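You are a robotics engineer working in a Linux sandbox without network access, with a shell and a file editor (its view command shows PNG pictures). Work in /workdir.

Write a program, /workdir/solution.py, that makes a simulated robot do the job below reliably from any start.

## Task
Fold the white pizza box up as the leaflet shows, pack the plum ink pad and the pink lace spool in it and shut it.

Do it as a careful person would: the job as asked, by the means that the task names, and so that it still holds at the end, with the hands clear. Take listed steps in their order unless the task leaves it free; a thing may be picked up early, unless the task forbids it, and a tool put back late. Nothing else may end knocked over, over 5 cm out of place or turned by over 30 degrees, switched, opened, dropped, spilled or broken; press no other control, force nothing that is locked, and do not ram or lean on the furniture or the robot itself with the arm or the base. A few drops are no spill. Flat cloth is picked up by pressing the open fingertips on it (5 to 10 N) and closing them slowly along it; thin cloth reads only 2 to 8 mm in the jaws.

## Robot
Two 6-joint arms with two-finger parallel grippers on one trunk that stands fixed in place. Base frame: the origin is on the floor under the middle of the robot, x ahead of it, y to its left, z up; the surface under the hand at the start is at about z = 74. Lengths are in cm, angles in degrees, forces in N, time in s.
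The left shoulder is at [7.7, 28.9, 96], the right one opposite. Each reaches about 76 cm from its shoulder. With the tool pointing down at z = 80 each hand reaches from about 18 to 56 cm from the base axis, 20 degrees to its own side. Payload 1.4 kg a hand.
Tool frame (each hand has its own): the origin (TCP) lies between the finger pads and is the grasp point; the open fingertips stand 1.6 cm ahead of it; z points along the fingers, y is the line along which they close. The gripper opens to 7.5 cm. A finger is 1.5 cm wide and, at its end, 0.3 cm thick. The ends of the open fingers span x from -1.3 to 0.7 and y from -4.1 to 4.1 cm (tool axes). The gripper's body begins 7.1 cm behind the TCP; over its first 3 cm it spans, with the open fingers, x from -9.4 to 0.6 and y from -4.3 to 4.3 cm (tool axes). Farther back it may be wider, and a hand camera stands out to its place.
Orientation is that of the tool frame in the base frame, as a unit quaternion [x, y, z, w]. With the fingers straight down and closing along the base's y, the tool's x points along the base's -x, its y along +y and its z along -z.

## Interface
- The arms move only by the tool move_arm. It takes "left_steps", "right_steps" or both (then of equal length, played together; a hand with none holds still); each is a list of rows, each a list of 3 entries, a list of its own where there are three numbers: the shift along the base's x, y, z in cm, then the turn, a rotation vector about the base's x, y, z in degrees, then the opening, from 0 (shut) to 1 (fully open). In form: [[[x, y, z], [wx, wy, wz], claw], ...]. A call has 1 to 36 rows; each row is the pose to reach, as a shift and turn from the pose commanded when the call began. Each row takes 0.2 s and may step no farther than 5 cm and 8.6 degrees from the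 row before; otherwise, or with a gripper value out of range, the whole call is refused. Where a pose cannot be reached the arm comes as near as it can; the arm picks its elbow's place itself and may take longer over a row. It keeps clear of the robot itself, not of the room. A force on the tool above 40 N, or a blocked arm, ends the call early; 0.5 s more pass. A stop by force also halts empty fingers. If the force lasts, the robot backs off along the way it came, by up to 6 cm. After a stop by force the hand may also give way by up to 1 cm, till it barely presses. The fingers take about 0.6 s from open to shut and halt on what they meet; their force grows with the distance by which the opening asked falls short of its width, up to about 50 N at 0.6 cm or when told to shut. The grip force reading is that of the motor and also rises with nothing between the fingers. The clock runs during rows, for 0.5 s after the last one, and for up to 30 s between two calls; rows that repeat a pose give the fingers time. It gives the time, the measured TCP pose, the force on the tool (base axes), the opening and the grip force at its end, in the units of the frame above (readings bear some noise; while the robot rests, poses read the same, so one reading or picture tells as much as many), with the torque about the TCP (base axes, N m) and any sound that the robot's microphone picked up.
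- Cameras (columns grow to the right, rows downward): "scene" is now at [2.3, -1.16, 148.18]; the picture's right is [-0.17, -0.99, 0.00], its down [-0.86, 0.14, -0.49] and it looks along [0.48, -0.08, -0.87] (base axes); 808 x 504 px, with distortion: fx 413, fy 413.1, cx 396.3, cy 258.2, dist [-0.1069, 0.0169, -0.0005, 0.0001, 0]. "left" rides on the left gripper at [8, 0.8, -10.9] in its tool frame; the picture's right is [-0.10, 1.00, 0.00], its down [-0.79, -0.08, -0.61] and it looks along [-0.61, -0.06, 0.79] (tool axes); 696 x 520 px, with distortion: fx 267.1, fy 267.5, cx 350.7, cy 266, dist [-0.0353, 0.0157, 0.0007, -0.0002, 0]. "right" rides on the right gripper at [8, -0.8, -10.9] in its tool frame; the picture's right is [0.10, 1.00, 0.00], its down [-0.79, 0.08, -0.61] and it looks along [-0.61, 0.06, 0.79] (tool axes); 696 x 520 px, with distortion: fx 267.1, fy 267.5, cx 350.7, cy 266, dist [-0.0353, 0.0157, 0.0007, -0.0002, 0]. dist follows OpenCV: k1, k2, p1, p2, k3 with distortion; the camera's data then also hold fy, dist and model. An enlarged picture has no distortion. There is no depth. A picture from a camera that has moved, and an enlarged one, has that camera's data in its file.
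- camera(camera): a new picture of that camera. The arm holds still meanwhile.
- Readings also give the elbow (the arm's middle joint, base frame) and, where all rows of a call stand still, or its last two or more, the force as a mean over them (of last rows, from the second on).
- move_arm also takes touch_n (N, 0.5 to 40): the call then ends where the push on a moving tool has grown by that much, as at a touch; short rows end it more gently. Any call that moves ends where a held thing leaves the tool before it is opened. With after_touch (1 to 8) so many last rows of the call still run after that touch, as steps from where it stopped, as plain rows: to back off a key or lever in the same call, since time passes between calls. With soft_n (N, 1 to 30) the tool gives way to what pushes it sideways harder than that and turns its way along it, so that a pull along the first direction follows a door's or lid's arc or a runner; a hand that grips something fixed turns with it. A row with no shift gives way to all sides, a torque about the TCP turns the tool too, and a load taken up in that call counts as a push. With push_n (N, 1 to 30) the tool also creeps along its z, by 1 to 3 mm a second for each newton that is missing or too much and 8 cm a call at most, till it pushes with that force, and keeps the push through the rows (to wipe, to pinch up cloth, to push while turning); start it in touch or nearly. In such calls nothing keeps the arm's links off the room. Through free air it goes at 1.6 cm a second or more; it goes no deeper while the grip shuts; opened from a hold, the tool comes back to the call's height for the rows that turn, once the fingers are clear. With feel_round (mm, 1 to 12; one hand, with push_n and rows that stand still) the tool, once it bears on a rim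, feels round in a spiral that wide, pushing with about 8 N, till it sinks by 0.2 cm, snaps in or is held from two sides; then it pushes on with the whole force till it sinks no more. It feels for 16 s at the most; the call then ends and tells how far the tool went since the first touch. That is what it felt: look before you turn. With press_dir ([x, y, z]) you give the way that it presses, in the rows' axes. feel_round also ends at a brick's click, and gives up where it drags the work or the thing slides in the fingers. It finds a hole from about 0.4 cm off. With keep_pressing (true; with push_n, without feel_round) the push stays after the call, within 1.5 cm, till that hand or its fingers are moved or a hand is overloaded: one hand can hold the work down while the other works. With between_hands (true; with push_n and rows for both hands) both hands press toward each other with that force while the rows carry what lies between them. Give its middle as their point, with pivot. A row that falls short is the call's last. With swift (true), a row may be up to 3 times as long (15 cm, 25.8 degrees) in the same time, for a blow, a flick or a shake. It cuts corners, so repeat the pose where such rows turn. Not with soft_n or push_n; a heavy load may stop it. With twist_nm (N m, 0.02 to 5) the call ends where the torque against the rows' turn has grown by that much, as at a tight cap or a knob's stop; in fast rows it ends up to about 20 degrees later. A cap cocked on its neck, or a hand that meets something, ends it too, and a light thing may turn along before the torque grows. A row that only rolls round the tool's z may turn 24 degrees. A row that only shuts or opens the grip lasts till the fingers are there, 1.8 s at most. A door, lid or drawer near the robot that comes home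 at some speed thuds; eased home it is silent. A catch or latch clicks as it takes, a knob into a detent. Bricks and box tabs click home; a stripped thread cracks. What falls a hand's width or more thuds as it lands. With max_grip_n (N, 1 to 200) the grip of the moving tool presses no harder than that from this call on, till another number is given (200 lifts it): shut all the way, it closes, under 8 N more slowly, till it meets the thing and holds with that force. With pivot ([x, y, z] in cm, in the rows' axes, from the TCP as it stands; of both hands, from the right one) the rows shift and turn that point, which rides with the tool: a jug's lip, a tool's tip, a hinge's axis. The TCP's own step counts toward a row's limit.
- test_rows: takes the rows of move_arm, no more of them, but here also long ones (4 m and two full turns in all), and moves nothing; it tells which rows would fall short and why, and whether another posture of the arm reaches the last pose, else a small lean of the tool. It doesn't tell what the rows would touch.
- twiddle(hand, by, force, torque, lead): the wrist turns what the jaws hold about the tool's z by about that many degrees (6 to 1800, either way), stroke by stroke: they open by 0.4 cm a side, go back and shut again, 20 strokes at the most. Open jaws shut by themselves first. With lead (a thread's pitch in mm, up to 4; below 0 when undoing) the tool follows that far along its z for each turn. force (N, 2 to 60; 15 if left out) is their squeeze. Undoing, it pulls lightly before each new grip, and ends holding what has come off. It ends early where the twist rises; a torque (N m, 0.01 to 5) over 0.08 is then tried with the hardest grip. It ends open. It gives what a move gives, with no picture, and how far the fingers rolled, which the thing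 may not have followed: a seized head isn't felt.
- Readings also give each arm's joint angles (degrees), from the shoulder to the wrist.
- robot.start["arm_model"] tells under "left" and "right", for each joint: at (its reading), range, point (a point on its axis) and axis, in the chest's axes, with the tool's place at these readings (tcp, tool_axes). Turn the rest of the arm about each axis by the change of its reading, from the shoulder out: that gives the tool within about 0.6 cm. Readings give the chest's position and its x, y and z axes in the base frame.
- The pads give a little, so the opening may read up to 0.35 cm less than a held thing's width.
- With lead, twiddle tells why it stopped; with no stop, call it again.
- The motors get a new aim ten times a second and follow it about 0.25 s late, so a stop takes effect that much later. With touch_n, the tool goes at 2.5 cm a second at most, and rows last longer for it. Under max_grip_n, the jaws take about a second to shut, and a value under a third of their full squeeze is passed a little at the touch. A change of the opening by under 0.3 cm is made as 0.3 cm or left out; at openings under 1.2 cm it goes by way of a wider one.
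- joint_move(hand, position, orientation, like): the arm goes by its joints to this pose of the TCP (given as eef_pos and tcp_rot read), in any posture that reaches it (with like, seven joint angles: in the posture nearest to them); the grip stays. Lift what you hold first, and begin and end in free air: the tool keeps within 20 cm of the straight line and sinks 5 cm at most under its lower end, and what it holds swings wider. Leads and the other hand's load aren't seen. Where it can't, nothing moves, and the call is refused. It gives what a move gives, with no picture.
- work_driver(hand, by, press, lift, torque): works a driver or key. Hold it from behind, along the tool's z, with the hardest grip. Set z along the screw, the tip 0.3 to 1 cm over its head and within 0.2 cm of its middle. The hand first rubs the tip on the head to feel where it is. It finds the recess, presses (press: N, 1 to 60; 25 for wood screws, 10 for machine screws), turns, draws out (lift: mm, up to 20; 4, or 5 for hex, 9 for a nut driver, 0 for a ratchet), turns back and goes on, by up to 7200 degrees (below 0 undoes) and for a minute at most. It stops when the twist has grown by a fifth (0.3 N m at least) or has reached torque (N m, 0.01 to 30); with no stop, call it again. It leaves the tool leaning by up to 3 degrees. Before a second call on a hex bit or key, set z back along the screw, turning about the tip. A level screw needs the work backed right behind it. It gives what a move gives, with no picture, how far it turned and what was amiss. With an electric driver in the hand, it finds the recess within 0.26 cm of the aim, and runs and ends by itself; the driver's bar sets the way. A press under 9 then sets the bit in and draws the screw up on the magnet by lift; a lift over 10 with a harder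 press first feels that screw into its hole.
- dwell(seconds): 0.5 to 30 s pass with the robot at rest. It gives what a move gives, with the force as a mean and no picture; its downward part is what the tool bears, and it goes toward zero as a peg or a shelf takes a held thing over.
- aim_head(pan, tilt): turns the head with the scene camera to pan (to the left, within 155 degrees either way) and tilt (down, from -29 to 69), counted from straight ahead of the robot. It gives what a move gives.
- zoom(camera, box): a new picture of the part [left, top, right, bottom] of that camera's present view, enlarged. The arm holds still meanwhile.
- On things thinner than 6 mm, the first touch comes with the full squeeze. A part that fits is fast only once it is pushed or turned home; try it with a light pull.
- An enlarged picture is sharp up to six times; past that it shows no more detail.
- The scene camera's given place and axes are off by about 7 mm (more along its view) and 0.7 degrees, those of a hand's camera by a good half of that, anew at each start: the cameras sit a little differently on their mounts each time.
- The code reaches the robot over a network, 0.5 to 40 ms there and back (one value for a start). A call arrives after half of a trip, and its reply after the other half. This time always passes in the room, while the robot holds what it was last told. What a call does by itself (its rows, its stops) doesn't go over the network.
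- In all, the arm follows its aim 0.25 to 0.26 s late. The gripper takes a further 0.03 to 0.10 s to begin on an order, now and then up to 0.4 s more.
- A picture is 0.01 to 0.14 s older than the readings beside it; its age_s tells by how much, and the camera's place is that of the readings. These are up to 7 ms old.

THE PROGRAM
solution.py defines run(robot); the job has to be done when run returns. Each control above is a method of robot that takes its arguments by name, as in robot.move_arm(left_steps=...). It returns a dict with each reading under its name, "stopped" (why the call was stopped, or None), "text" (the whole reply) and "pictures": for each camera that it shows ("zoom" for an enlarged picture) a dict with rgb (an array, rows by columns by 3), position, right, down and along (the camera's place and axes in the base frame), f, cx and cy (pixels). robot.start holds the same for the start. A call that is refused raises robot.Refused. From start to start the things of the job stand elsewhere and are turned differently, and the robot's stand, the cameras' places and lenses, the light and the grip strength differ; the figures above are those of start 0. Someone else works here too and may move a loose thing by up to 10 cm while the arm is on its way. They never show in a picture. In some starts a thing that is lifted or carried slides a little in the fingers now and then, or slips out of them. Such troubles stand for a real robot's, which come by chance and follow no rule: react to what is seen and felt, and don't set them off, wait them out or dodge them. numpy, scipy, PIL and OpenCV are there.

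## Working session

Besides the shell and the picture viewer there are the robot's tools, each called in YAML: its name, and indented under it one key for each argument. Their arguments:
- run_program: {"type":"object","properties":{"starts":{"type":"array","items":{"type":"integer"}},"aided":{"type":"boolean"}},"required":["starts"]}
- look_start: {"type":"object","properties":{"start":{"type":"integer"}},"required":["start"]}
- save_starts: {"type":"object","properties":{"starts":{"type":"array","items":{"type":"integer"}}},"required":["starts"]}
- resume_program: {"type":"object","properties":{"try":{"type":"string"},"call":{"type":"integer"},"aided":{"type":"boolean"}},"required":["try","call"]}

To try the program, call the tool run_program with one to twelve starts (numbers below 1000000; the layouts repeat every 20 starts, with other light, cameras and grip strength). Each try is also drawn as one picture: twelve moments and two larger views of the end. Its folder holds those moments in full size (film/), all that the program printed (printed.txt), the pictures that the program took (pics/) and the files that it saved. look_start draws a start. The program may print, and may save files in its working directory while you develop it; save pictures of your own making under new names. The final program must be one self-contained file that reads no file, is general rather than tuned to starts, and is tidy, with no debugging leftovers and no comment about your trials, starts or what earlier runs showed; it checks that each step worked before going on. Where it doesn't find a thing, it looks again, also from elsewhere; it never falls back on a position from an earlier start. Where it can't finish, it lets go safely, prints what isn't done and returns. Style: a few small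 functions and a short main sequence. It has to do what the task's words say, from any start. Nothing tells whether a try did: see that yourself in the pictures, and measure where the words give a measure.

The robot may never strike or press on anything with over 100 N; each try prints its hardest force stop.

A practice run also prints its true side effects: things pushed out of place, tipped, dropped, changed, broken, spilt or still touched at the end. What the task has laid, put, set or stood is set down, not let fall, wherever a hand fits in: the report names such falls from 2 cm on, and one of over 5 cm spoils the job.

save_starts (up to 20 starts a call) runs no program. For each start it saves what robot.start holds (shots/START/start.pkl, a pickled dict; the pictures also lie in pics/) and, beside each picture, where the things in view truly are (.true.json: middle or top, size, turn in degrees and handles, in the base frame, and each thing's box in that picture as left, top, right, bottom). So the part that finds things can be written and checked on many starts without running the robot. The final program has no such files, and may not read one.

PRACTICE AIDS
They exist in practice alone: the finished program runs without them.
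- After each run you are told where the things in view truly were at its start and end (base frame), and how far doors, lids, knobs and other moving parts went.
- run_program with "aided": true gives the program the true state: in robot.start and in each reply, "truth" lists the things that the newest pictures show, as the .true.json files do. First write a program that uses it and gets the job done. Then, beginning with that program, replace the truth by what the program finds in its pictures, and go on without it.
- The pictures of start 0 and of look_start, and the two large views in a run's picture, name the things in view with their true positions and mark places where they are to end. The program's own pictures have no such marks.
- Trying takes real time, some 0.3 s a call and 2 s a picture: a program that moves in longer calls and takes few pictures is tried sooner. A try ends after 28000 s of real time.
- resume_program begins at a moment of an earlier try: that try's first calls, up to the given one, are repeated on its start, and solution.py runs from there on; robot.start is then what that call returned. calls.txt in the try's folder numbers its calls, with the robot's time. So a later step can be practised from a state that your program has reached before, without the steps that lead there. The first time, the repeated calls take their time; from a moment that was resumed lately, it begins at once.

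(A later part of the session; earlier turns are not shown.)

```bash
cd /workdir; cat dev/steps.py
```

```text
cs = lambda a: (np.cos(np.radians(a)), np.sin(np.radians(a)))
OTHER = {"left": "right", "right": "left"}

def go(g, h, ways, **kw):
    return g.move(**{h: ways}, **kw)

def hold(g, h, u, v, lean=20, N=20, push=(0, 0), az=None, tilt=0):
    R = attitude(90 * SIGN[h] if az is None else az, lean, tilt)
    go(g, h, g.swing(h, g.way((u, v, 9), R)) + [g.way((u, v, 1.0), R)])
    go(g, h, [g.way((u, v, 0.0), R), g.way((u, v, 0.2), R, force=(*push, -N))], cm=.4)
    g.held = getattr(g, "held", {}); g.held[h] = (u, v, R)

def unhold(g, h):
    u, v, R = g.held[h]
    go(g, h, [g.way((u, v, 0.1), R), g.way((u, v, 1.0), R)], cm=.4)
    go(g, h, [g.way((u, v, 9), R)])

def park(g, h):
    go(g, h, g.swing(h, g.way((0, 28 * SIGN[h], 16), attitude(90 * SIGN[h], 25))))

UP = np.array([0, 0, 1.0])

def facing(az, lean, tilt, d):
    """Attitude with the body tilted toward d, and the finger on that side."""
    outer = int(np.sign(attitude(az)[:, 1] @ d))
    return attitude(az, lean, outer * tilt), outer

def flick(g, h, hinge, d, L, az, N, top=44, step=4, lean=38):
    hinge, d = np.array([*hinge, 0.0]), np.array([*d, 0.0]); R, outer = facing(az, lean, 5, d)
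    def W(a, out=0, up=0, H=0, down=0):
        c, n = cs(a); T = np.interp(a, (0, 13, 40), (0, 29, 41)) / L if H else 0
        return g.way(hinge + d * (L + out) * c + UP * ((L + out) * n + up), R, 6 / 7.5, outer, force=-d * H + UP * ((T - H * n) / c - down))
    go(g, h, g.swing(h, W(0, .8, 8)) + [W(0, .8, .8)])
    go(g, h, [W(0, .6, 0), W(0, .6, 0, 0, 4)], cm=.35)
    go(g, h, [W(0, .1, 0, n, 4) for n in np.linspace(1, N, 7)], cm=1); g.show("pre", [h], outer)
    go(g, h, [W(a, .1, 0, N * (1 + a / 100)) for a in np.arange(0, top + 1, step)], cm=2); g.show(f"N={N} lifted", HANDS, outer)
    go(g, h, [W(top, 0, 0, N / 2), W(top, 0, 0, 0), W(top - 15, 2.5, 1)], cm=2); g.show("rest", [])

def push_wall(g, h, hinge, d, L, az, a0, top, seconds=4, lean=38):
    hinge, d = np.array([*hinge, 0.0]), np.array([*d, 0.0]); R, outer = facing(az, lean, 0, d)
    def W(a, out=0, down=0, N=0):
        c, n = cs(a)
        opening = np.interp(a, (30, 100), (0, 7.5))
        k = np.clip((a - 80) / 30, 0, 1)
        edge = np.array([L * c + .14 * n + .25 + .3, L * n - min(.85, L * n - .15)])
        face = np.array([(L - 1) * c + .14 * n + .25, .14 + (L - 1) * n - .14 * c])
        x, w = edge + k * (face - edge)
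        f = -d if a < 90 else -d * n + UP * c
        return g.way(hinge + d * (x + out) + UP * (w - down), R, opening / 7.5, -outer, force=N * f)
    go(g, h, [W(a0, 1.0, -2.5), W(a0, 1.0), W(a0, 0, N=3)], cm=1.2)
    arc = [a for a in np.arange(a0 + 10, top, 10)] + [top]
    force = lambda a: (np.interp(a, (a0, a0 + 15, 45, 70), (3, 11, 10, 6.5)) if a0 < 30 else 6.5) * 4.8 / L
    go(g, h, [W(a, N=force(a)) for a in arc], cm=1.0); g.show(f"over {top}", [h], -outer)
    g.call("dwell", seconds=seconds); g.show("dwelt", [])
    go(g, h, [W(a) for a in np.arange(top - 12, .7 * (top - 16) - 10, -12)] + [W(.7 * (top - 16) - 10, .8), W(.7 * (top - 16) - 10, .8, -3)], cm=1.5); g.show("rest", [])

def front_way(g, v, w, opening, tilt, side, f=(0, 0)):
    u, lean = getattr(g, 'front', (-1, 20))
    R, outer = facing(180, lean, tilt, np.array([0, 1.0, 0]))
    return g.way((u, v, w), R, opening / 7.5, side * outer, force=(0, *f))

def lift_front(g):
    h = "left"; W = lambda v, w, f=(0, 0): front_way(g, v, w, 3.5, 30, 1, f)
    go(g, h, [W(19.5, 4), W(19.5, .5), W(17.5, .5), W(16.3, .5, (-2, 0))], cm=1.2); g.show("under", [h], 1)
    def rising(a):
        c, n = cs(a); r = np.interp(a, (13, 45), (9.7, 9.3))
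        return W(7.9 + r * c - 1.0, r * n - 1.7, 4.5 * np.array([-cs(a + 20)[1], cs(a + 20)[0]]))
    for part in (np.arange(15, 36, 5), np.arange(40, 71, 6), np.arange(76, 101, 6)):
        go(g, h, [rising(a) for a in part], cm=1.2); g.show("up", [h], 1)
    go(g, h, [W(9, 7.5), W(14, 7), W(17, 7), W(18, 12)], cm=1.5); g.show("rest", [])

def roll_front(g):
    h = "left"; W = lambda v, w, opening, tilt, f=(0, 0): front_way(g, v, w, opening, tilt, -1, f)
    def curling(b, r=3.5):
        (c1, n1), (c, n) = cs(b / 2), cs(b)
        return np.array([7.9 - .68 * n1 - r * n + .14 * c, .14 + 4.82 + .68 * c1 + r * c + .14 * n]), 8 * np.array([-c, -n])
    go(g, h, [W(18, 12, 5, 20), W(18, 6.5, 5, 20)])
    go(g, h, [W(13, 6.5, 5, 20), W(10.5, 7, 5, 20, (-2, 0))] + [W(*(curling(b)[0] + [.25, 0]), 7, 20 + b / 16, curling(b)[1] * .8) for b in np.arange(50, 101, 10)], cm=1.2); g.show("over", [h], -1); g.mark("over")
    for b in (100, 115, 130, 145, 160, 170):
        (v, w), f = curling(b); tilt = np.interp(b, (100, 145, 170), (26, 14, 0))
        go(g, h, [W(v, w, (8.1 - v) / cs(tilt)[0], tilt, (0, min(f[1] * .8, 0)))] * 3, cm=.6); g.show(f"b={b}", [h], -1)
    go(g, h, [W(7.08 - .4, 1.3, 1.7, 0)] * 2); g.show("pinch", [h], -1)
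    go(g, h, [front_way(g, 7.56, 1.3, 0, 0, 0)] * 6, max_grip_n=25); g.show("pinched", [h], -1)
    go(g, h, [front_way(g, 7.56, w, 3, 0, 0) for w in (1.3, 1.3, 1.3, 1.3, 12)]); g.show("released", [])

def drag(g, target, yaw=0, spots={"left": (0, 4), "right": (0, -15)}, N=6):
    p0, R0 = g.box; a0 = np.degrees(np.arctan2(R0[1, 0], R0[0, 0])); p1 = np.array([*target, p0[2]])
    A = {h: attitude(110 * SIGN[h], 22) for h in spots}
    def W(h, k, w, N=0, pull=0):
        place = lambda k: p0 + (p1 - p0) * k + rot("z", a0 + (yaw - a0) * k) @ [*spots[h], 0]
        d = place(k + .01) - place(k)
        return g.way(R0.T @ (place(k) - p0) + [0, 0, w], R0.T @ A[h], force=R0.T @ (unit(d) * pull - [0, 0, N]))
    g.move(**{h: g.swing(h, W(h, 0, 9)) + [W(h, 0, 1)] for h in spots})
    g.move(**{h: [W(h, 0, .1), W(h, 0, .2, N)] for h in spots}, cm=.4); g.show("down")
    g.move(**{h: [W(h, k, .2, N, .6 * N) for k in np.linspace(.1, 1, 10)] + [W(h, 1, .2, N)] for h in spots}, cm=1.5); g.show("dragged")
    g.move(**{h: [W(h, 1, .2), W(h, 1, 1), W(h, 1, 9)] for h in spots})
    g.box = (p1, rot("z", yaw)); g.track(); print("box", g.box[0], np.degrees(np.arctan2(g.box[1][1, 0], g.box[1][0, 0])))

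def twist_ear(g, h, s, top=142, side=84, seconds=6):
    t = SIGN[h]
    def W(a, opening, up=0, wall=89):
        c, n = cs(a); e = np.array([-s * n, t * c, 0]); az = np.degrees(np.arctan2(e[1], e[0]))
        R, r = (attitude(az, 20), 4.7) if s > 0 else (attitude(az + 180, 0), 3.0)
        return g.way(np.array([s * (8.65 + 2.3 * cs(wall)[0]), t * 7.58, 2.4 + up]) + r * e, R, opening / 7.5)
    a0 = 0 if s > 0 else 22
    go(g, h, g.swing(h, W(a0, 5, 5, side)) + [W(a0, 5, 0, side)])
    go(g, h, [W(a0, 0, 0, side)] * 5, max_grip_n=20); g.show("grip", [h])
    go(g, h, [W(a, 0) for a in np.linspace(a0, top, 19)], deg=8); g.show(f"ear {top}", [h])
    g.call("dwell", seconds=seconds)
    go(g, h, [W(a, 0) for a in np.linspace(top, 88, 8)] + [W(88, 2.5)] * 4 + [W(88, 2.5, 5)], deg=8); g.show("rest", [])

def on_panel(g, panel, angles, point, into, flip, opening=0.0, force=(0, 0, 0)):
    """Fingers on both faces of a panel; point and direction as on the flat blank."""
    R, t = placed(angles)[panel]
    return g.way(R @ [*point, 0] + t + [0, 0, HALF_CARD], R @ frame([*cs(into), 0], [0, 0, flip]), opening / 7.5, force=force)

def hold2(g, h, u, v, lean=20, N=14, az=90, opening=7.5, push=(0, 0)):
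    R = attitude(az, lean)
    go(g, h, g.swing(h, g.way((u, v, 10), R, opening / 7.5)) + [g.way((u, v, 1.0), R, opening / 7.5)])
    go(g, h, [g.way((u, v, 0.0), R, opening / 7.5), g.way((u, v, 0.2), R, opening / 7.5, force=(*push, -N))], cm=.4)

def raise_lid(g, N=6):
    h, d, L = "right", np.array([0, -1.0, 0]), 23.48
    def W(a, out=0, up=0, H=0, down=0):
        R, outer = facing(180, 12, np.interp(a, (10, 70), (5, 45)), d)
        c, n = cs(a); T = np.interp(a, (0, 13, 40), (0, 33, 45)) / L if H else 0
        f = -d * H + UP * ((T - H * n) / c - down) if a < 30 else -H * (d * c + UP * n) + T * (UP * c - d * n)
        return g.way(d * (7.9 + (L + out) * c) + UP * ((L + out) * n + up) + R[:, 2] * np.interp(a, (15, 50), (0, 1.3)), R, 6 / 7.5, outer, force=f)
    go(g, h, g.swing(h, W(0, .8, 8)) + [W(0, .8, .8)])
    go(g, h, [W(0, .6, 0), W(0, .6, 0, 0, 4)], cm=.35)
    go(g, h, [W(0, .1, 0, n, 4) for n in np.linspace(1, N, 5)], cm=1); g.show("pre", [h], -1)
    for part in (np.arange(0, 21, 2), np.arange(24, 57, 4), np.arange(60, 99, 4)):
        go(g, h, [W(a, .1, 0, np.interp(a, (20, 50), (N, 1.5))) for a in part], cm=2); g.show(f"a={part[-1]}", [h], 1)
    g.call("dwell", seconds=6)
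    go(g, h, [W(a) for a in np.arange(90, 39, -5)] + [W(42, 0, 0), W(42, 5)], cm=2); g.show("rest", [])

def twist_wing(g, s, top=146, a0=30):
    h, wing = "right", "far wing" if s > 0 else "near wing"
    now = {"back": g.angle("back"), "lid": g.angle("lid")}
    def W(a, opening, back=0, flat=0):
        into = 90 + (np.interp(a, (60, 135), (6, 32)) if s > 0 else -28)
        p, *rest = on_panel(g, wing, {**now, wing: a}, np.array([s * 10.2, -23.9]) - back * np.array(cs(into)), into, s, opening)
        return (p - flat * 3 * cs(a)[1] * g.box[1] @ placed(now)["lid"][0][:, 2], *rest)
    go(g, h, g.swing(h, W(a0, 7, 3.5, 1)) + [W(a0, 7, 0, 1)]); g.show("astride", [h])
    go(g, h, [W(a0, 7 * k, 0, k) for k in np.linspace(1, 0, 5)] + [W(a0, 0)] * 2, max_grip_n=200); g.show(f"grip {g.last['right_grip_force']}", [h])
    for part in np.split(np.linspace(a0, top, 18), 3):
        go(g, h, [W(a, 0) for a in part], deg=8); g.show(f"wing {part[-1]:.0f}", [h])
    g.call("dwell", seconds=7)
    go(g, h, [W(a, 0) for a in np.linspace(top, 90, 8)] + [W(90, 2.5)] * 4 + [W(90, 2.5, 4)], deg=8); g.show("rest", [])

def on_flap(g, angles, opening, out=0, lean=12, force=(0, 0, 0), u=0):
    return on_panel(g, "flap", angles, (u, -29.1 - out), 90 - lean, 1, opening, force)
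```

```bash
cd /workdir; for f in boxm kin chk mk fmap viz wd e25 e26 e27 e28 e29 e31 e32 e33; do echo "### $f"; cat dev/$f.py; done
```

```text
### boxm
def mirrored(half):
    return half + [(-u, v) for u, v in half[::-1]]

def blank():
    """Panels of the flat blank: name -> (parent, point on the crease, crease axis, outline)."""
    U, V = np.array([1.0, 0, 0]), np.array([0, 1.0, 0])
    parts = {
        "base": (None, (0, 0), U, mirrored([(8.65, -7.9), (8.65, 7.9)])),
        "front": ("base", (0, 7.9), U, mirrored([(8.75, 7.9), (8.75, 12.72)])),
        "top": ("front", (0, 12.72), U, mirrored([(8.38, 12.72), (8.35, 13.4)])),
        "inner": ("top", (0, 13.4), U, mirrored([(8.35, 13.4), (8.08, 17.95), (6.5, 17.95), (6.3, 18.25), (3.2, 18.25), (3.0, 17.95)])),
        "back": ("base", (0, -7.9), -U, mirrored([(8.65, -12.7), (8.65, -7.9)])),
        "lid": ("back", (0, -12.7), -U, mirrored([(8.22, -27.47), (8.22, -12.7)])),
        "flap": ("lid", (0, -27.5), -U, mirrored([(6.55, -31.38), (7.7, -27.5)])),
    }
    for s, tag in ((1, "far"), (-1, "near")):
        def side(points):
            return [(s * u, v) for u, v in points][::s]
        parts[tag] = ("base", (s * 8.65, 0), -s * V, side([(8.65, -7.58), (13.45, -7.58), (13.45, 7.58), (8.65, 7.58)]))
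        parts[tag + " front ear"] = (tag, (0, 7.58), U, side([(8.95, 7.58), (13.25, 7.58), (13.25, 11.6), (12.3, 13.53), (8.95, 13.53)]))
        parts[tag + " back ear"] = (tag, (0, -7.58), -U, side([(8.95, -13.03), (12.27, -13.03), (13.25, -11.1), (13.25, -7.58), (8.95, -7.58)]))
        parts[tag + " wing"] = ("lid", (s * 8.2, 0), -s * V, side([(8.22, -26.62), (12.15, -25.2), (12.15, -17.6), (11.0, -15.4), (9.8, -14.0), (8.9, -13.4), (8.22, -13.3)]))
    return parts

PANELS = blank()
HALF_CARD = 0.14

def placed(angles):
    """Rotation and shift of each panel in the box frame, for the given crease angles."""
    out = {}
    for name, (parent, point, axis, _) in PANELS.items():
        if parent is None:
            out[name] = (np.eye(3), np.zeros(3))
            continue
        R, p = rot(axis, angles.get(name, 0.0)), np.array([*point, 0.0])
        Rp, tp = out[parent]
        out[name] = (Rp @ R, Rp @ (p - R @ p) + tp)
    return out
### kin
import numpy as np
from scipy.spatial.transform import Rotation as Rot
DOWN = np.diag([-1.0, 1.0, -1.0])
SIGN = {"left": 1, "right": -1}
LIMITS = np.array([[-148, 173], [-88, 118], [2, 169], [-88, 88], [2, 178], [-118, 118]], float)
WRIST_TO_TCP = np.array([4.4, 0.0, 16.63])

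def rot(axis, deg):
    axis = np.eye(3)["xyz".index(axis)] if isinstance(axis, str) else np.asarray(axis, float)
    return Rot.from_rotvec(axis / np.linalg.norm(axis) * np.radians(deg)).as_matrix()

def unit(v):
    return np.asarray(v, float) / np.linalg.norm(v)

def frame(z, y):
    z = unit(z); y = unit(np.asarray(y, float) - np.dot(y, z) * z)
    return np.column_stack([np.cross(y, z), y, z])

def links(hand, q):
    s = SIGN[hand]
    Rb = rot("z", -s * q[0])
    sh = np.array([6, 30 * s, 96.0]) + Rb @ [2, 0, 0]
    el = sh + Rb @ rot("y", q[1]) @ [0, 0, 26.4]
    wr = el + Rb @ rot("y", q[1] + q[2] - 90) @ [24.5, 0, 6.0]
    Rp = Rb @ rot("y", q[1] + q[2] + q[3] - 180)
    w = wr + Rp @ [0, 0, -7.4]
    R = Rp @ rot("x", s * (q[4] - 90)) @ rot("z", s * q[5]) @ DOWN
    return sh, el, wr, w, w + R @ WRIST_TO_TCP, R

def ik(hand, p, R):
    s = SIGN[hand]
    w = np.asarray(p, float) - R @ WRIST_TO_TCP - [6, 30 * s, 96]
    psi = np.degrees(np.arctan2(w[1], w[0]))
    pitch, a, b = Rot.from_matrix(rot("z", -psi) @ R @ DOWN).as_euler("YXZ", degrees=True)
    r = np.hypot(w[0], w[1]) - 2 + 7.4 * np.sin(np.radians(pitch))
    z = w[2] + 7.4 * np.cos(np.radians(pitch))
    l1, l2, d = 26.4, np.hypot(24.5, 6), np.hypot(r, z)
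    if not abs(l1 - l2) + 1 < d < l1 + l2 - 0.3:
        return None
    q2 = np.degrees(np.arctan2(r, z) - np.arccos((l1**2 + d**2 - l2**2) / (2 * l1 * d)))
    q3 = 180 - np.degrees(np.arccos((l1**2 + l2**2 - d**2) / (2 * l1 * l2))) + np.degrees(np.arctan2(6, 24.5))
    return np.array([-s * psi, q2, q3, pitch + 180 - q2 - q3, 90 + s * a, s * b])

def margin(hand, p, R):
    q = ik(hand, p, R)
    return -99.0 if q is None else float(np.minimum(q - LIMITS[:, 0], LIMITS[:, 1] - q).min())
### chk
"""Offline clearances (dry run only)."""
COLL = np.load('/workdir/dev/coll.npy'); BODY = np.load('/workdir/dev/body.npz'); BS, BP = BODY['s'], BODY['plate']
def _frames(h, p, R):
    q = ik(h, p, R); L = links(h, q); Rb = rot('z', -SIGN[h] * q[0])
    return [(L[3], R), (L[3], Rb @ rot('y', q[1] + q[2] + q[3] - 180)), (L[2], Rb @ rot('y', q[1] + q[2] - 90))]
def _pts(S, F): return np.array([F[int(s[0])][0] + F[int(s[0])][1] @ s[1:4] for s in S])
def arm_gap(L, Rr):
    A, B = _pts(COLL, _frames('left', *L)), _pts(COLL, _frames('right', *Rr))
    return (np.linalg.norm(A[:, None] - B[None], axis=2) - COLL[:, 4][:, None] - COLL[:, 4][None]).min()
def body_gap(h, p, R):
    F = _frames(h, p, R); F[0] = (p, R); P = _pts(BS, F); dx, dz = P[:, 0] - BP[0], P[:, 2] - BP[1]
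    return (np.hypot(np.maximum(dx, 0), np.maximum(dz, 0)) + np.minimum(np.maximum(dx, dz), 0) - BS[:, 4]).min()
def hand_cloud(claw):
    """points of the hand other than the last 2 cm of the fingers, tool frame; with labels"""
    out = []
    for s in (1, -1):
        for z in (-.5, -1.5, -2.5, -3.5, -4.5):
            for x in np.linspace(.5, np.interp(z, (-5, -3.5, 1.5), (-9.4, -6.5, -1.1)), 5):
                for t in (0, np.interp(z, (-4.5, 1.5), (2.5, .25))): out.append((x, s * (claw * 3.75 + t), z, 0))
    for x in np.linspace(-9.4, .6, 8):
        for y in np.linspace(-4.3, 4.3, 7):
            for z in (-5.3, -8): out.append((x, y, z, 1))
    for d in np.ndindex(3, 3, 3): out.append((8.4 + (d[0] - 1) * 1.7, (d[1] - 1) * 2.2, -11.5 + (d[2] - 1) * 1.7, 2))
    for z in (-10, -13, -16, -19):
        for a in range(0, 360, 45): out.append((-4.4 + 3.6 * np.cos(np.radians(a)), 3.6 * np.sin(np.radians(a)), z, 3))
    return np.array(out)
def box_gap(X, angles):
    """distance of box-frame points to the nearest panel"""
    best = (99, '', 0)
    for name, (R, t) in placed(angles).items():
        Y = (X - t) @ R; poly = np.array(PANELS[name][3]); a, b = poly, np.roll(poly, -1, 0); e = b - a
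        d = Y[:, None, :2] - a; k = np.clip((d * e).sum(2) / (e * e).sum(1), 0, 1)
        side = np.linalg.norm(d - k[..., None] * e, axis=2).min(1)
        inside = (((a[:, 1] > Y[:, 1:2]) != (b[:, 1] > Y[:, 1:2])) & (Y[:, :1] < a[:, 0] + (Y[:, 1:2] - a[:, 1]) * e[:, 0] / (e[:, 1] + 1e-12))).sum(1) % 2 == 1
        dist = np.hypot(np.where(inside, 0, side), Y[:, 2]) - .14
        if dist.min() < best[0]: best = (dist.min(), name, dist.argmin())
    return best

def full_gap(L, Rr, cl, cr):
    P = []
    for h, (p, R), c in (('left', L, cl), ('right', Rr, cr)):
        C = hand_cloud(c); C = C[(C[:, 3] < 3)][::2]
        F = [(p + R @ np.array([x, s * (c * 3.75 + 2.5), -4.5])) for x in (.5, -3, -6, -9.4) for s in (1, -1)]
        P.append((np.vstack([_pts(COLL, _frames(h, p, R)), p + C[:, :3] @ R.T, F]), np.r_[COLL[:, 4], np.zeros(len(C) + 8)]))
    return (np.linalg.norm(P[0][0][:, None] - P[1][0][None], axis=2) - P[0][1][:, None] - P[1][1][None]).min()
### mk
#!/usr/bin/env python3
"""mk.py exp.py [run tag]: build a test solution, optionally with the saved state of an earlier run; dry run prints tight clearances"""
import sys,pickle,base64,os
D='/workdir/dev/'
src=''.join(open(D+f).read()+'\n' for f in ['wd.py','kin.py','boxm.py','cal.py','rig.py','steps.py'])
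state='STATE=None\n'
if len(sys.argv)>2:
    st=pickle.load(open(f'/workdir/runs/{sys.argv[2]}/states.pkl','rb'))[sys.argv[3]]
    state=f'import pickle,base64\nSTATE=pickle.loads(base64.b64decode({base64.b64encode(pickle.dumps(st))!r}))\n'; print('resume call',st['calls'])
src+=state+open(D+sys.argv[1]).read()
open('/workdir/solution.py','w').write(src)
import signal; signal.alarm(110)
import io,contextlib,traceback; os.chdir('/tmp')
G={}; exec(compile(src,'/workdir/solution.py','exec'),G); exec(open(D+'chk.py').read(),G)
import numpy as np
class Fake:
    def __init__(s):
        s.start=pickle.load(open('/workdir/shots/17/start.pkl','rb')); s.start['pictures']['zoom']=s.start['pictures']['scene']; s.r=dict(s.start); s.rows=0; s.notes=[]
        s.aim=dict(G['STATE']['aim']) if G['STATE'] else {h:(np.array(s.r[h+'_eef_pos']),G['Rot'].from_quat(s.r[h+'_tcp_rot']).as_matrix()) for h in('left','right')}
        for h in s.aim: s.r[h+'_eef_pos']=s.start[h+'_eef_pos']=s.aim[h][0]; s.r[h+'_tcp_rot']=s.start[h+'_tcp_rot']=G['Rot'].from_matrix(s.aim[h][1]).as_quat()
    def move_arm(s,**k):
        fr=sys._getframe(); 
        while 'self' not in fr.f_locals or type(fr.f_locals['self']).__name__!='Rig': fr=fr.f_back
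        g=fr.f_locals['self']
        where='<'.join(f'{f.name}:{f.lineno}' for f in traceback.extract_stack()[::-1] if f.filename.endswith('solution.py') and f.name not in('call','move','go'))
        n=max(len(k.get(h+'_steps',[])) for h in s.aim); s.rows+=n; start=dict(s.aim); worst={}
        def note(key,v,lim,extra=''):
            if v<lim and v<worst.get(key,(99,))[0]: worst[key]=(round(float(v),1),extra)
        for i in range(n):
            for h in s.aim:
                if h+'_steps' in k:
                    d,w,c=k[h+'_steps'][i]; p,R=start[h][0]+d,G['turn'](w)@start[h][1]; s.aim[h]=(p,R)
                    s.r[h+'_eef_pos']=p; s.r[h+'_tcp_rot']=G['Rot'].from_matrix(R).as_quat(); s.r[h+'_width']=7.5*c
                    note(h[0]+'joint',G['margin'](h,p,R),8,np.round(G['ik'](h,p,R)).tolist()); note(h[0]+'body',G['body_gap'](h,p,R),2)
                    if i%3==0 or i==n-1:
                        C=G['hand_cloud'](c); tp,tR=g.truepath[h][i]; X=(tp+C[:,:3]@tR.T-g.box[0])@g.box[1]
                        note(h[0]+'table',X[C[:,3]>0,2].min()+.14,.8)
                        d,name,j=G['box_gap'](X[C[:,3]>0],getattr(g,'expect',{})); note(h[0]+'box',d,1.0,name+'/%d'%C[C[:,3]>0][j,3])
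            note('arms',G['arm_gap'](s.aim['left'],s.aim['right']),1.5)
            if i%2==0 or i==n-1:
                T=[g.truepath[h][i] if h+'_steps' in k else g.meant.get(h) or g.model[h].true(*s.aim[h]) for h in('left','right')]
                note('TRUE',G['full_gap'](*T,*[s.r[h+'_width']/7.5 for h in('left','right')]),3)
        if worst: s.notes.append(f'{where} {worst}')
        return dict(s.r)
    def __getattr__(s,n): return lambda **k: dict(s.r)
import collections
G["Rig"].truth=lambda s: collections.defaultdict(lambda:{"now":float(os.environ.get('ANG',20))})
G["Rig"].angle=lambda s,n: getattr(s,"expect",{}).get(n,float(os.environ.get("ANG",15)))
f=Fake()
try:
    with contextlib.redirect_stdout(io.StringIO()): G['run'](f)
    print('dry ok, rows',f.rows)
finally: print('\n'.join(f.notes[:25]))
### fmap
#!/usr/bin/env python3
"""fmap.py 'code using g' : joint / body / arm-arm margins of a step over box places (nominal arm model)"""
import sys,pickle,os,io,contextlib,numpy as np
from multiprocessing import Pool
D='/workdir/dev/'
src=''.join(open(D+f).read()+'\n' for f in ['kin.py','boxm.py','cal.py','rig.py','steps.py','chk.py'])
G={'STATE':None}; exec(src,G)
START=pickle.load(open('/workdir/shots/17/start.pkl','rb'))
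def one(a):
    code,x,y,yaw=a
    class R: start=START
    g=G['Rig'](R); g.box=(np.array([x,y,74.14]),G['rot']('z',yaw)); w=dict(j=99,b=99,a=99,t=99)
    for h in('left','right'): g.aim[h]=g.way((0,30*G['SIGN'][h],16),G['attitude'](90*G['SIGN'][h],25))[:2]
    g.swing=lambda h,way:[way]
    def move(left=None,right=None,**k):
        for h,ws in(('left',left),('right',right)):
            for way in ws or []:
                (p,Rm,c,_),=g.path(h,[way],999,999); g.aim[h]=(p,Rm); g.claw[h]=c
                w['j']=min(w['j'],G['margin'](h,p,Rm)); w['b']=min(w['b'],G['body_gap'](h,p,Rm)); w['a']=min(w['a'],G['arm_gap'](g.aim['left'],g.aim['right'])); w['t']=min(w['t'],G['full_gap'](*[g.meant.get(k) or g.aim[k] for k in('left','right')],g.claw['left'],g.claw['right']))
        return True
    g.move=move; g.show=lambda *a,**k:None; g.call=lambda *a,**k:None; g.expect={"back":52,"lid":0}; g.angle=lambda n:g.expect.get(n,20); g.last=dict(START); g.track=lambda:None; g.mark=lambda t:None
    try: exec(code,dict(G,g=g))
    except (TypeError,ValueError) as e: return '     ---    '
    return '%3.0f %4.1f %4.1f %4.1f'%(min(w['j'],99),min(w['b'],9.9),min(w['a'],9.9),min(w['t'],9.9))
if __name__=='__main__':
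    xs=eval(os.environ.get('XS','range(33,48,2)')); ys=eval(os.environ.get('YS','(-6,0,6,12)')); yaw=float(os.environ.get('YAW',0))
    for code in sys.argv[1:]:
        print(code); print('      '+' | '.join('   x=%-8d'%x for x in xs))
        with Pool(os.cpu_count()) as P: r=P.map(one,[(code,x,y,yaw) for y in ys for x in xs])
        for i,y in enumerate(ys): print('y=%3d '%y+' | '.join(r[i*len(xs):(i+1)*len(xs)]))
### viz
import json,cv2,numpy as np,pickle,sys
sys.path.insert(0,'/workdir/dev')
from kin import *
np.set_printoptions(precision=2,suppress=True,linewidth=200)
def load(path):
    p={k:(np.array(v) if isinstance(v,list) else v) for k,v in json.load(open(path+'.json')).items()}
    p['rgb']=cv2.imread(path+'.png')[...,::-1].copy(); return p
def project(p, X):
    d = np.atleast_2d(X) - p['position']
    x, y = d @ p['right'] / (d @ p['along']), d @ p['down'] / (d @ p['along'])
    if 'dist' in p:
        r2 = x*x+y*y; k = 1+p['dist'][0]*r2+p['dist'][1]*r2*r2; x, y = x*k, y*k
    return np.c_[p['cx']+p['f']*x, p['cy']+p.get('fy',p['f'])*y]
def sheet(paths,out='/tmp/a.png',cols=3,w=530):
    ims=[cv2.imread(p) if isinstance(p,str) else p[...,::-1] for p in paths]
    ims=[cv2.resize(i,(w,int(w*i.shape[0]/i.shape[1])),interpolation=cv2.INTER_AREA) for i in ims]
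    h=max(i.shape[0] for i in ims); rows=(len(ims)+cols-1)//cols
    S=np.zeros((rows*h,cols*w,3),np.uint8)
    for k,i in enumerate(ims):
        S[k//cols*h:k//cols*h+i.shape[0],k%cols*w:(k%cols+1)*w]=i
        if isinstance(paths[k],str): cv2.putText(S,paths[k].split('/')[-1][:-4],(k%cols*w+3,k//cols*h+14),0,.45,(0,0,255),1)
    cv2.imwrite(out,S)
### wd
import resource
resource.setrlimit(resource.RLIMIT_CPU, (600, 600))
### e25
def run(robot):
    g = rig17(robot); g.expect = {}
    drag(g, (41, 6), N=7)
    for s, name, h, spot, tilt, jobs in ((-1, "near", "right", (7, 0), 12, "f"), (1, "far", "left", (-6.5, 0), 10, "fp"), (-1, "near", "right", (2.5, 1), 6, "p")):
        o = OTHER[h]; at = ((s * 8.65, .3 * SIGN[h]), (s, 0), 4.8, 90 * SIGN[h])
        hold(g, o, *spot, N=19, push=(6 * s, 0), tilt=tilt, lean=38); g.show("held", [o]); g.mark("held" + name + jobs)
        if "f" in jobs:
            for N in (13, 15):
                g.track(); flick(g, h, *at, N)
                if g.angle(name) > 6: break
            else: return
            g.expect[name] = 20
        if "p" in jobs:
            g.track(); push_wall(g, h, *at, g.angle(name), 140, 8); g.expect[name] = 84
        go(g, h, [g.way((s * 12, 4 * SIGN[h], 11), attitude(90 * SIGN[h], 35))]); park(g, h); unhold(g, o); g.track()
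    park(g, o)
    g.snap(half=130); g.mark("sides")
    for h, t, tag in (("left", 1, "F"), ("right", -1, "B")):
        hold(g, OTHER[h], 0, -11 * t, N=10); g.track()
        for s, name in ((1, "f"), (-1, "n")):
            push_ear(g, h, s, t, g.angle(name + tag + "e") - 5, 142, side=g.angle("far" if s > 0 else "near"))
        park(g, h); unhold(g, OTHER[h]); park(g, OTHER[h]); g.mark("ears" + tag); g.track()
    g.snap(half=130)
    if min(g.angle("fFe"), g.angle("nFe")) < 60 and g.angle("fFe") != 15: return
    g.expect.update({f"{a} {b} ear": 82 for a in ("far", "near") for b in ("front", "back")})
    hold(g, "right", 0, -5, N=16, push=(0, 4), lean=25); g.track(); g.mark("heldfront")
    flick(g, "left", (-1, 7.9), (0, 1), 10.05, 180, 9, top=30, step=2.5, lean=25); g.mark("front15")
    g.track(); roll_front(g, g.angle("front") + .5 * g.angle("top") + .45 * g.angle("inner"))
    park(g, "left"); g.snap(half=130); g.mark("rolled")
### e26
def run(robot):
    g = rig17(robot); g.expect = {"far": 84, "near": 84}
    for h, t, tag in (("left", 1, "F"), ("right", -1, "B")):
        hold(g, OTHER[h], 0, -11 * t, N=8, lean=30)
        for s, name in ((1, "far"), (-1, "near")):
            g.track(); twist_ear(g, h, s, side=g.angle(name))
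            g.expect[f"{name} {'front' if t > 0 else 'back'} ear"] = 84
        park(g, h); unhold(g, OTHER[h]); park(g, OTHER[h]); g.mark("ears" + tag); g.track()
    g.snap(half=130)
    if min(g.angle("fFe"), g.angle("nFe")) < 60 and g.angle("fFe") != 15: return
    hold(g, "right", 0, -4.5, N=16, push=(0, 4), lean=25); g.track(); g.mark("heldfront")
    flick(g, "left", (0, 7.9), (0, 1), 10.05, 180, 9, top=30, step=2.5, lean=25); g.mark("front15")
    g.track(); roll_front(g, g.angle("front") + .5 * g.angle("top") + .45 * g.angle("inner"))
    park(g, "left"); g.snap(half=130); g.mark("rolled")
### e27
def run(robot):
    g = rig17(robot); g.expect = {"far": 84, "near": 84, **{f"{a} {b} ear": 82 for a in ("far", "near") for b in ("front", "back")}}
    g.front = (-1, 17); g.track()
    hold(g, "right", 0, -4, N=16, push=(0, 4), lean=32); g.track()
    flick(g, "left", (0, 7.9), (0, 1), 10.05, 180, 9, top=30, step=2.5, lean=25)
    g.track(); lift_front(g); g.mark("lifted")
    if g.angle("front") < 25 and g.angle("front") != 15: return
    g.track(); roll_front(g)
    park(g, "left"); g.snap(half=130); g.mark("rolled")
### e28
def on_inner(top, inner, r, N=0, T=0):
    (c1, n1), (c, n) = cs(top), cs(top + inner)
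    return np.array([7.9 - .68 * n1 - r * n + .14 * c, .14 + 4.82 + .68 * c1 + r * c + .14 * n]), N * np.array([-c, -n]) + T * np.array([-n, c])

def run(robot):
    g = rig17(robot); g.expect = {"far": 84, "near": 84, **{f"{a} {b} ear": 82 for a in ("far", "near") for b in ("front", "back")}}
    g.front = (-1, 17); g.track(); h = "left"
    W = lambda v, w, opening, tilt, f=(0, 0): front_way(g, v, w, opening, tilt, -1, f)
    def P(top, inner, r, N, T, opening=7, tilt=24):
        (v, w), f = on_inner(top, inner, r, N, T)
        return W(v + .2, w, opening, tilt, f)
    go(g, h, [W(18, 12, 5, 20), W(18, 6.2, 5, 20)])
    go(g, h, [W(13, 6.2, 5, 20), W(10.5, 6.4, 5, 20, (-2, 0)), W(8.5, 6.6, 6, 22, (-4, 0))], cm=1.2); g.show("at", [h], -1)
    for top, N in ((40, 9), (55, 14), (70, 17), (85, 19), (92, 21)):
        go(g, h, [P(top, 10, 1.3, N, .15 * N)] * 2, cm=.6); g.show(f"top={top}", [h], -1)
    g.call("dwell", seconds=5); g.show("dwelt", [h], -1); g.mark("pressed")
    for inner, r, N in ((15, 2.0, 16), (25, 2.8, 12), (35, 3.4, 10)):
        go(g, h, [P(90, inner, r, N, .8 * N, 6, 22)] * 2, cm=.6); g.show(f"inner={inner}", [h], -1)
    g.mark("slid")
    for inner in (45, 60, 72, 82):
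        (v, w), f = on_inner(88, inner, 3.5, 8, 4); tilt = np.interp(inner, (35, 60, 82), (20, 10, 0))
        go(g, h, [W(v, w, (8.1 - v) / cs(tilt)[0], tilt, (0, f[1]))] * 3, cm=.6); g.show(f"inner={inner}", [h], -1)
    g.mark("nearly")
    go(g, h, [front_way(g, 7.56, 1.3, 0, 0, 0, (0, -3))] * 6, max_grip_n=25); g.show("pinched", [h], -1); g.mark("pinched")
    go(g, h, [front_way(g, 7.56, 1.0, 0, 0, 0, (0, -12))] * 3); g.show("pulled", [h], -1)
    go(g, h, [front_way(g, 7.56, w, 3, 0, 0) for w in (1.3, 1.3, 1.3, 1.3)]); g.show("released", [])
### e29
def run(robot):
    g = rig17(robot); g.expect = {"far": 84, "near": 84, **{f"{a} {b} ear": 82 for a in ("far", "near") for b in ("front", "back")}}
    g.front = (-1, 17); h = "left"
    for opening in (1.7, 1.3, 0.9, 0.55):
        go(g, h, [front_way(g, 7.56, 1.3, opening, 0, 0, (0, -3))] * 4, max_grip_n=200); g.show(f"o={opening} grip={g.last['left_grip_force']}", [h], -1)
    print(g.last["text"][:1500])
    g.mark("pinched")
    go(g, h, [front_way(g, 7.56, 1.3, 4.5, 0, 0)] * 5); g.show("released", [])
    go(g, h, [front_way(g, 7.56, 12, 4.5, 0, 0)]); g.show("released", [])
    park(g, "left"); unhold(g, "right") if hasattr(g, "held") else go(g, "right", [g.way((0, -4, 10), attitude(-90, 32))]); park(g, "right"); g.snap(half=130); g.show("end", []); g.mark("rolled")
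### e31
def run(robot):
    g = rig17(robot); g.expect = {"far": 89, "near": 89, "front": 90, "top": 80, "inner": 100, **{f"{a} {b} ear": 85 for a in ("far", "near") for b in ("front", "back")}}
    g.track(); drag(g, (40, 6), yaw=-14, spots={"left": (0, 1), "right": (0, -18)}, N=7)
    hold2(g, "left", 0, 1.3, lean=30, az=100); g.track(); g.show("held", ["left"]); g.mark("heldtray")
    raise_lid(g); g.expect["back"] = 52; g.mark("raised")
    if g.angle("back") < 30: return
    for s in (1, -1):
        g.track(); twist_wing(g, s); g.expect["far wing" if s > 0 else "near wing"] = 88; g.mark("wing%d" % s)
    go(g, "right", g.swing("right", g.way((0, -36, 20), attitude(-120, 25)))); g.snap(at=(0, -8, 6), half=170); g.mark("wings")
### e32
def run(robot):
    g = rig17(robot); g.expect = {"far": 89, "near": 89, "front": 90, "top": 80, "inner": 100, "lid": 11, **{f"{a} {b} ear": 85 for a in ("far", "near") for b in ("front", "back")}}
    g.track(); h, d = "right", np.array([0, -1.0, 0])
    def W(a, r=17.2, under=0.0, opening=6):
        R, outer = facing(180, 12, np.interp(a, (10, 60, 90), (40, 35, 15)), d); c, n = cs(a)
        edge = d * (12.7 + 18.68 * c) + UP * 18.68 * n
        return g.way(edge + R[:, 2] * 1.8 + under * (d * n - UP * c) + d * (r - 17.2), R, opening / 7.5, outer)
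    go(g, h, g.swing(h, W(30, 21)) + [W(11, 21, .3), W(11, 17.2, .3)]); g.show("under", [h], 1)
    g.expect["lid"] = 90
    for part in (np.arange(15, 41, 5), np.arange(45, 66, 5), np.arange(70, 96, 5)):
        go(g, h, [W(a, under=-.3) for a in part], cm=2); g.show(f"a={part[-1]}", [h], 1)
    go(g, h, [W(90, 19.7)]); g.show("rest", []); g.mark("lidup")
    lid = g.angle("lid"); g.track()
    def G(back, rise, opening, out=0, up=0):
        return on_panel(g, "flap", {"back": back, "lid": rise - back}, (0, -28.9 - out), 90 - 12, 1 if frame([*cs(78), 0], [0, 0, 1])[0, 0] < 0 else -1, opening, (0, 0, up))
    go(g, h, [G(0, lid, 5)]); go(g, h, [G(0, lid, 0)] * 5); g.show("grip", [h])
    for part in ((0, 10, 20, 30), (40, 50, 60), (70, 80, 92)):
        go(g, h, [G(b, np.interp(b, (0, 90), (lid, 80)), 0, up=8 * cs(b)[0]) for b in part], cm=1); g.show(f"b={part[-1]}", [h])
    g.call("dwell", seconds=7); g.mark("backup")
    go(g, h, [G(b, 80, 0) for b in (80, 70, 60)] + [G(60, 80, 6)] * 5); g.show("rest", [])
    g.call("dwell", seconds=3); g.show("rest", []); g.mark("raised")
### e33
def run(robot):
    g = rig17(robot); g.expect = {"far": 89, "near": 89, "front": 90, "top": 80, "inner": 100, "lid": 41, "back": 35, **{f"{a} {b} ear": 85 for a in ("far", "near") for b in ("front", "back")}}
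    g.track(); h = "right"; g.expect["lid"] = 12
    go(g, h, [on_flap(g, {"back": 35, "lid": 41}, 0)] * 4 + [on_flap(g, {"back": 35, "lid": a}, 0) for a in (30, 20, 10, 0, 6, 12)], cm=2); g.show("laid", [h])
    go(g, h, [on_flap(g, {"back": 35, "lid": 12}, 5)] * 3 + [on_flap(g, {"back": 35, "lid": 12}, 5, 4)]); g.show("free", []); g.mark("laid")
    for s in (1, -1):
        g.track(); twist_wing(g, s, top=138); g.expect["far wing" if s > 0 else "near wing"] = 88; g.mark("wing%d" % s)
    go(g, "right", g.swing("right", g.way((0, -36, 20), attitude(-120, 25)))); g.snap(at=(0, -8, 6), half=170); g.show("end", []); g.mark("wings")
```

```bash
cd /workdir; cat dev/cal.py; ls runs/044_start17 runs/044_start17/*/ | head -80; cat runs/044_start17/printed.txt
```

```text
import cv2
from scipy.ndimage import map_coordinates
from scipy.optimize import least_squares
TIP = np.array([0.62, 0.0, 1.52])

def turn(vector):
    return Rot.from_rotvec(np.array(vector, float), degrees=True).as_matrix()

def turn_of(R):
    return Rot.from_matrix(R).as_rotvec(degrees=True)

class Camera:
    def __init__(self, picture):
        self.rgb = picture["rgb"]
        self.p = np.array(picture["position"], float)
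        self.R = Rot.from_matrix(np.column_stack([picture[k] for k in ("right", "down", "along")])).as_matrix()
        self.f = np.array([picture["f"], picture.get("fy", picture["f"])], float)
        self.c = np.array([picture["cx"], picture["cy"]], float)
        self.dist = np.array(picture.get("dist", np.zeros(5)), float)

    def at(self, p, R):
        other = Camera.__new__(Camera)
        other.__dict__.update(self.__dict__, p=p, R=R)
        return other

    def nudged(self, x, centre):
        R = turn(x[3:])
        return self.at(centre + R @ (self.p - centre) + x[:3], R @ self.R)

    def pixels(self, points):
        d = (np.atleast_2d(points) - self.p) @ self.R
        xy = d[:, :2] / np.maximum(d[:, 2:], 1e-3)
        r2 = np.minimum((xy**2).sum(1, keepdims=True), 4.0)
        k1, k2, p1, p2 = self.dist[:4]
        skew = 2 * xy[:, :1] * xy[:, 1:] * [p1, p2] + (r2 + 2 * xy**2) * [p2, p1]
        return self.c + self.f * (xy * (1 + k1 * r2 + k2 * r2**2) + skew)

    def rays(self, pixels):
        K = np.array([[self.f[0], 0, self.c[0]], [0, self.f[1], self.c[1]], [0, 0, 1]])
        xy = cv2.undistortPoints(np.array(pixels, float).reshape(-1, 1, 2), K, self.dist).reshape(-1, 2)
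        return np.column_stack([xy, np.ones(len(xy))]) @ self.R.T

    def on_level(self, pixels, z):
        d = self.rays(pixels)
        return self.p + d * ((z - self.p[2]) / d[:, 2:])

def sample(image, pixels):
    return map_coordinates(image, [pixels[..., 1], pixels[..., 0]], order=1, cval=np.nan)

def flat_outline():
    polygons = [np.array(panel[3], np.float32) for panel in PANELS.values()]
    points, normals = [], []
    for polygon in polygons:
        for a, b in zip(polygon, np.roll(polygon, -1, 0)):
            count = int(np.linalg.norm(b - a) / 0.5)
            n = unit([(b - a)[1], (a - b)[0]])
            for t in (np.arange(count) + 0.5) / max(count, 1):
                x = a + (b - a) * t
                if count > 1 and all(cv2.pointPolygonTest(other, tuple(map(float, x + n * d)), False) < 0 for other in polygons for d in (0.15, 0.5, 0.9)):
                    points.append([*x, HALF_CARD])
                    normals.append([*n, 0])
    return np.array(points), np.array(normals)

OUTLINE, OUTWARD = flat_outline()

def fit_flat(cam, centre, box, ranges, cm, deg):
    """Moves the camera about centre till the flat blank's outline lies on the picture's edges."""
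    X, N = OUTLINE @ box[1].T + box[0], OUTWARD @ box[1].T
    image = cv2.GaussianBlur(cam.rgb.astype(np.float32), (0, 0), 0.8)
    blue, whiteness = image[..., 2], 900 * image[..., 2] / (image.sum(2) + 1)
    dark = cv2.dilate((image.max(2) < 0.3 * np.percentile(image, 90)).astype(np.float32), np.ones((5, 5)))
    x, prior = np.zeros(6), np.repeat([1 / cm, 1 / deg], 3)
    for reach in ranges:
        now = cam.nudged(x, centre)
        at = now.pixels(X)
        along = now.pixels(X + 0.05 * np.cross([0, 0, 1], N)) - at
        n = along[:, ::-1] * [1, -1] / (np.linalg.norm(along, axis=1, keepdims=True) + 1e-9)
        n *= np.sign(((now.pixels(X + 0.05 * N) - at) * n).sum(1))[:, None]
        line = at[:, None] + n[:, None] * np.arange(-reach, reach + 0.1, 0.25)[None, :, None]
        source, gap = (whiteness, 2) if reach > 4 else (blue, 1)
        step = np.nan_to_num(sample(source, line - gap * n[:, None]) - sample(source, line + gap * n[:, None]))
        step[sample(dark, line) > 0] = 0
        ok = (step.max(1) > 10) & ((X - now.p) @ now.R[:, 2] > 0.45 * np.linalg.norm(X - now.p, axis=1))
        found = line[np.arange(len(X)), step.argmax(1)][ok]
        miss = lambda y: ((cam.nudged(y, centre).pixels(X[ok]) - found) * n[ok]).sum(1)
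        scale = max(0.5, reach / 4)
        for _ in range(4):
            r = miss(x)
            J = np.column_stack([(miss(x + 1e-3 * e) - r) / 1e-3 for e in np.eye(6)])
            w = 1 / (1 + (r / scale) ** 2) / (4 * scale) ** 2
            info = J.T @ (J * w[:, None])
            x = x - np.linalg.solve(info + np.diag(prior**2), J.T @ (w * r) + prior**2 * x)
    return cam.nudged(x, centre), info, int((abs(miss(x)) < 1).sum())

class ArmModel:
    """Where the tool and its camera truly are, for a pose as the motors read it."""
    MEAN = np.r_[np.zeros(11), 0.25, 0.55, 0.9, -0.5, np.zeros(6)]
    SPREAD = np.r_[2.0, 2.0, 2.0, 0.7, 1.2, 2.0, 2.0, 2.0, 4.0, 3.0, 3.0, 0.15, 0.2, 0.2, 0.3, 0.35, 0.35, 0.35, 0.4, 0.4, 0.4]

    def __init__(self, hand):
        self.hand, self.x = hand, self.MEAN.copy()

    def bent(self, q, x):
        wrist = -np.sin(np.radians(q[1] + q[2] + q[3] - 180))
        elbow = 0.7 * np.cos(np.radians(q[1] + q[2] - 104)) + 0.3 * wrist
        sag = x[11:15] * [np.sin(np.radians(q[1])) + elbow, elbow, wrist, np.sin(np.radians(q[4] - 90))]
        p, R = links(self.hand, q + x[5:11] + np.r_[0, sag, 0])[4:]
        foot, lean = np.array([6, 30 * SIGN[self.hand], 92.0]), turn([x[3], x[4], 0])
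        return foot + x[:3] + lean @ (p - foot), lean @ R

    def true(self, p, R):
        return self.bent(ik(self.hand, p, R), self.x)

    def order(self, p, R):
        """The pose to command so that the tool truly gets to p, R."""
        aim_p, aim_R = np.array(p, float), R
        for _ in range(4):
            got_p, got_R = self.true(aim_p, aim_R)
            aim_p, aim_R = aim_p + p - got_p, R @ got_R.T @ aim_R
        return aim_p, aim_R

    def mounted(self, cam, read, tool, x):
        p, R = read[1].T @ (cam.p - read[0]) + x[15:18], turn(x[18:]) @ read[1].T @ cam.R
        return cam.at(tool[0] + tool[1] @ p, tool[1] @ R)

    def camera(self, cam, read):
        return self.mounted(cam, read, self.true(*read), self.x)

    def learn(self, tips, views):
        def residuals(z):
            x = self.MEAN + z * self.SPREAD
            out = [z]
            for cam, read, corners, pixels in tips:
                out.append((self.mounted(cam, read, (np.zeros(3), np.eye(3)), x).pixels(corners) - pixels).ravel() / 0.5)
            for cam, read, q, seen, centre, root in views:
                now = self.mounted(cam, read, self.bent(q, x), x)
                R = now.R @ seen.R.T
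                out.append(root @ np.r_[now.p - centre - R @ (seen.p - centre), turn_of(R)])
            return np.concatenate(out)
        result = least_squares(residuals, (self.x - self.MEAN) / self.SPREAD, loss="soft_l1", f_scale=2.5, max_nfev=6)
        self.x = self.MEAN + result.x * self.SPREAD
        return result.fun

def finger_corners(cam, read, width):
    """The two fingertips' corners in the tool frame and in the hand camera's picture."""
    corners = TIP + np.outer([-1, 1], [0, width / 2 + 0.12, 0])
    pixels = []
    for x, y in (cam.pixels(read[0] + corners @ read[1].T) - 20).astype(int):
        grey = cv2.resize(cam.rgb[y:y + 48, x:x + 40].astype(np.float32).mean(2), None, fx=6, fy=6, interpolation=cv2.INTER_CUBIC)
        _, labels = cv2.connectedComponents((grey < (np.percentile(grey, 3) + np.median(grey[:40])) / 2).astype(np.uint8))
        rows, columns = np.nonzero(labels == np.bincount(labels[-1], minlength=2)[1:].argmax() + 1)
        pixels.append([x + (columns[rows < rows.min() + 15].mean() + 0.5) / 6 - 0.5, y + rows.min() / 6 - 0.5])
    return corners, np.array(pixels)

def view_of_blank(model, cam, read, box, ranges, cm, deg):
    centre = model.true(*read)[0]
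    seen, info, hits = fit_flat(model.camera(cam, read), centre, box, ranges, cm, deg)
    spread = np.linalg.inv(info + 1e-3 * np.eye(6)) + np.diag(np.repeat([0.08, 0.12], 3) ** 2)
    return (cam, read, ik(model.hand, *read), seen, centre, np.linalg.cholesky(np.linalg.inv(spread)).T), hits
runs/044_start17:
calls.txt
film
film.png
log.pkl
pics
printed.txt
solution.py
states.pkl

runs/044_start17/film/:
00_368s.png
01_388s.png
02_388s.png
03_409s.png
04_409s.png
05_432s.png
06_432s.png
07_456s.png
08_456s.png
09_456s.png
10_456s.png
11_456s.png

runs/044_start17/pics/:
212_scene.json
212_scene.png
213_zoom.json
213_zoom.png
laid#145 R[-0.1 -23.14 14.52] f[0.1 -2.8 3.4]|2 w0.3 box[0. 0. -0.] -4 t0 far=89 near=89 fBe=82 nBe=83 front=90 top=80 inner=100 back=22 lid=28 flap=-2
free#146 box[0. 0. -0.] -4 t0 
MARK laid 146
astride#147 R[9.91 -20.15 10. ] f[0.5 -0. 0.7]|3 w7.0 box[0. 0. -0.] -4 t0 
grip 56.6#148 R[9.55 -19.13 10.67] f[1.7 -1.1 3.3]|2 w0.2 box[0. 0. -0.] -4 t0 back=19 fW=29
wing 62#149 R[8.97 -18.54 11.19] f[0.8 -0.8 3.6]|7 w0.2 box[0. 0. -0.] -4 t0 lid=31 fW=60
wing 100#150 R[7.81 -17.08 11.49] f[-0.5 -3.7 5.5]|8 w0.2 box[0. 0. -0.] -4 t0 back=10 lid=49 fW=100
wing 138#151 R[5.4 -18.89 10.26] f[0.1 -0.6 4.3]|5 w0.2 box[-0.3 -0.3 -0. ] -7 t0 back=0 lid=56 fW=139
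rest#153 box[-0.2 -0.4 -0. ] -5 t0 back=9 lid=28 fW=82
MARK wing1 153
STOPPED stopped in row 20 (right hand): the arm was blocked (arm near the robot's body); the commanded pose is now the measured one ['right hand out of reach, approached as far as the arm can: row 20 (row 20: joint 3 at its end (1 is at the shoulder); short by 0.6 cm and 1.0 degrees)']
astride#154 R[-9.88 -23.19 10.98] f[0. 0. 0.]|3 w7.0 box[0.1 0. -0. ] -5 t0 
STOPPED None ["right hand out of reach, approached as far as the arm can: row 1 (row 1: the arm would meet the robot's body; short by 1.1 cm and 1.0 degrees)"]
grip 0.1#155 R[-9.99 -22.89 9.93] f[0. 0. 0.]|4 w7.0 box[0.1 0. -0. ] -5 t0 
STOPPED None ["right hand out of reach, approached as far as the arm can: row 1 (row 1: the arm would meet the robot's body; short by 2.6 cm and 5.0 degrees)"]
wing 62#156 R[-10. -22.94 9.94] f[0. 0. 0.]|3 w0.0 box[0.1 0. -0. ] -5 t0 
wing 100#157 R[-7.72 -20.44 9.32] f[-0.4 1.4 -4.7]|4 w0.0 box[0.1 0. -0. ] -5 t0 
wing 138#158 R[-6.61 -20.92 8.6 ] f[-0.7 0.7 -0.9]|4 w0.0 box[0.1 0. -0. ] -5 t0 
rest#160 box[0.1 0. -0. ] -5 t0 
MARK wing-1 160
end#163 box[0.1 0. -0. ] -5 t0 
MARK wings 163
```

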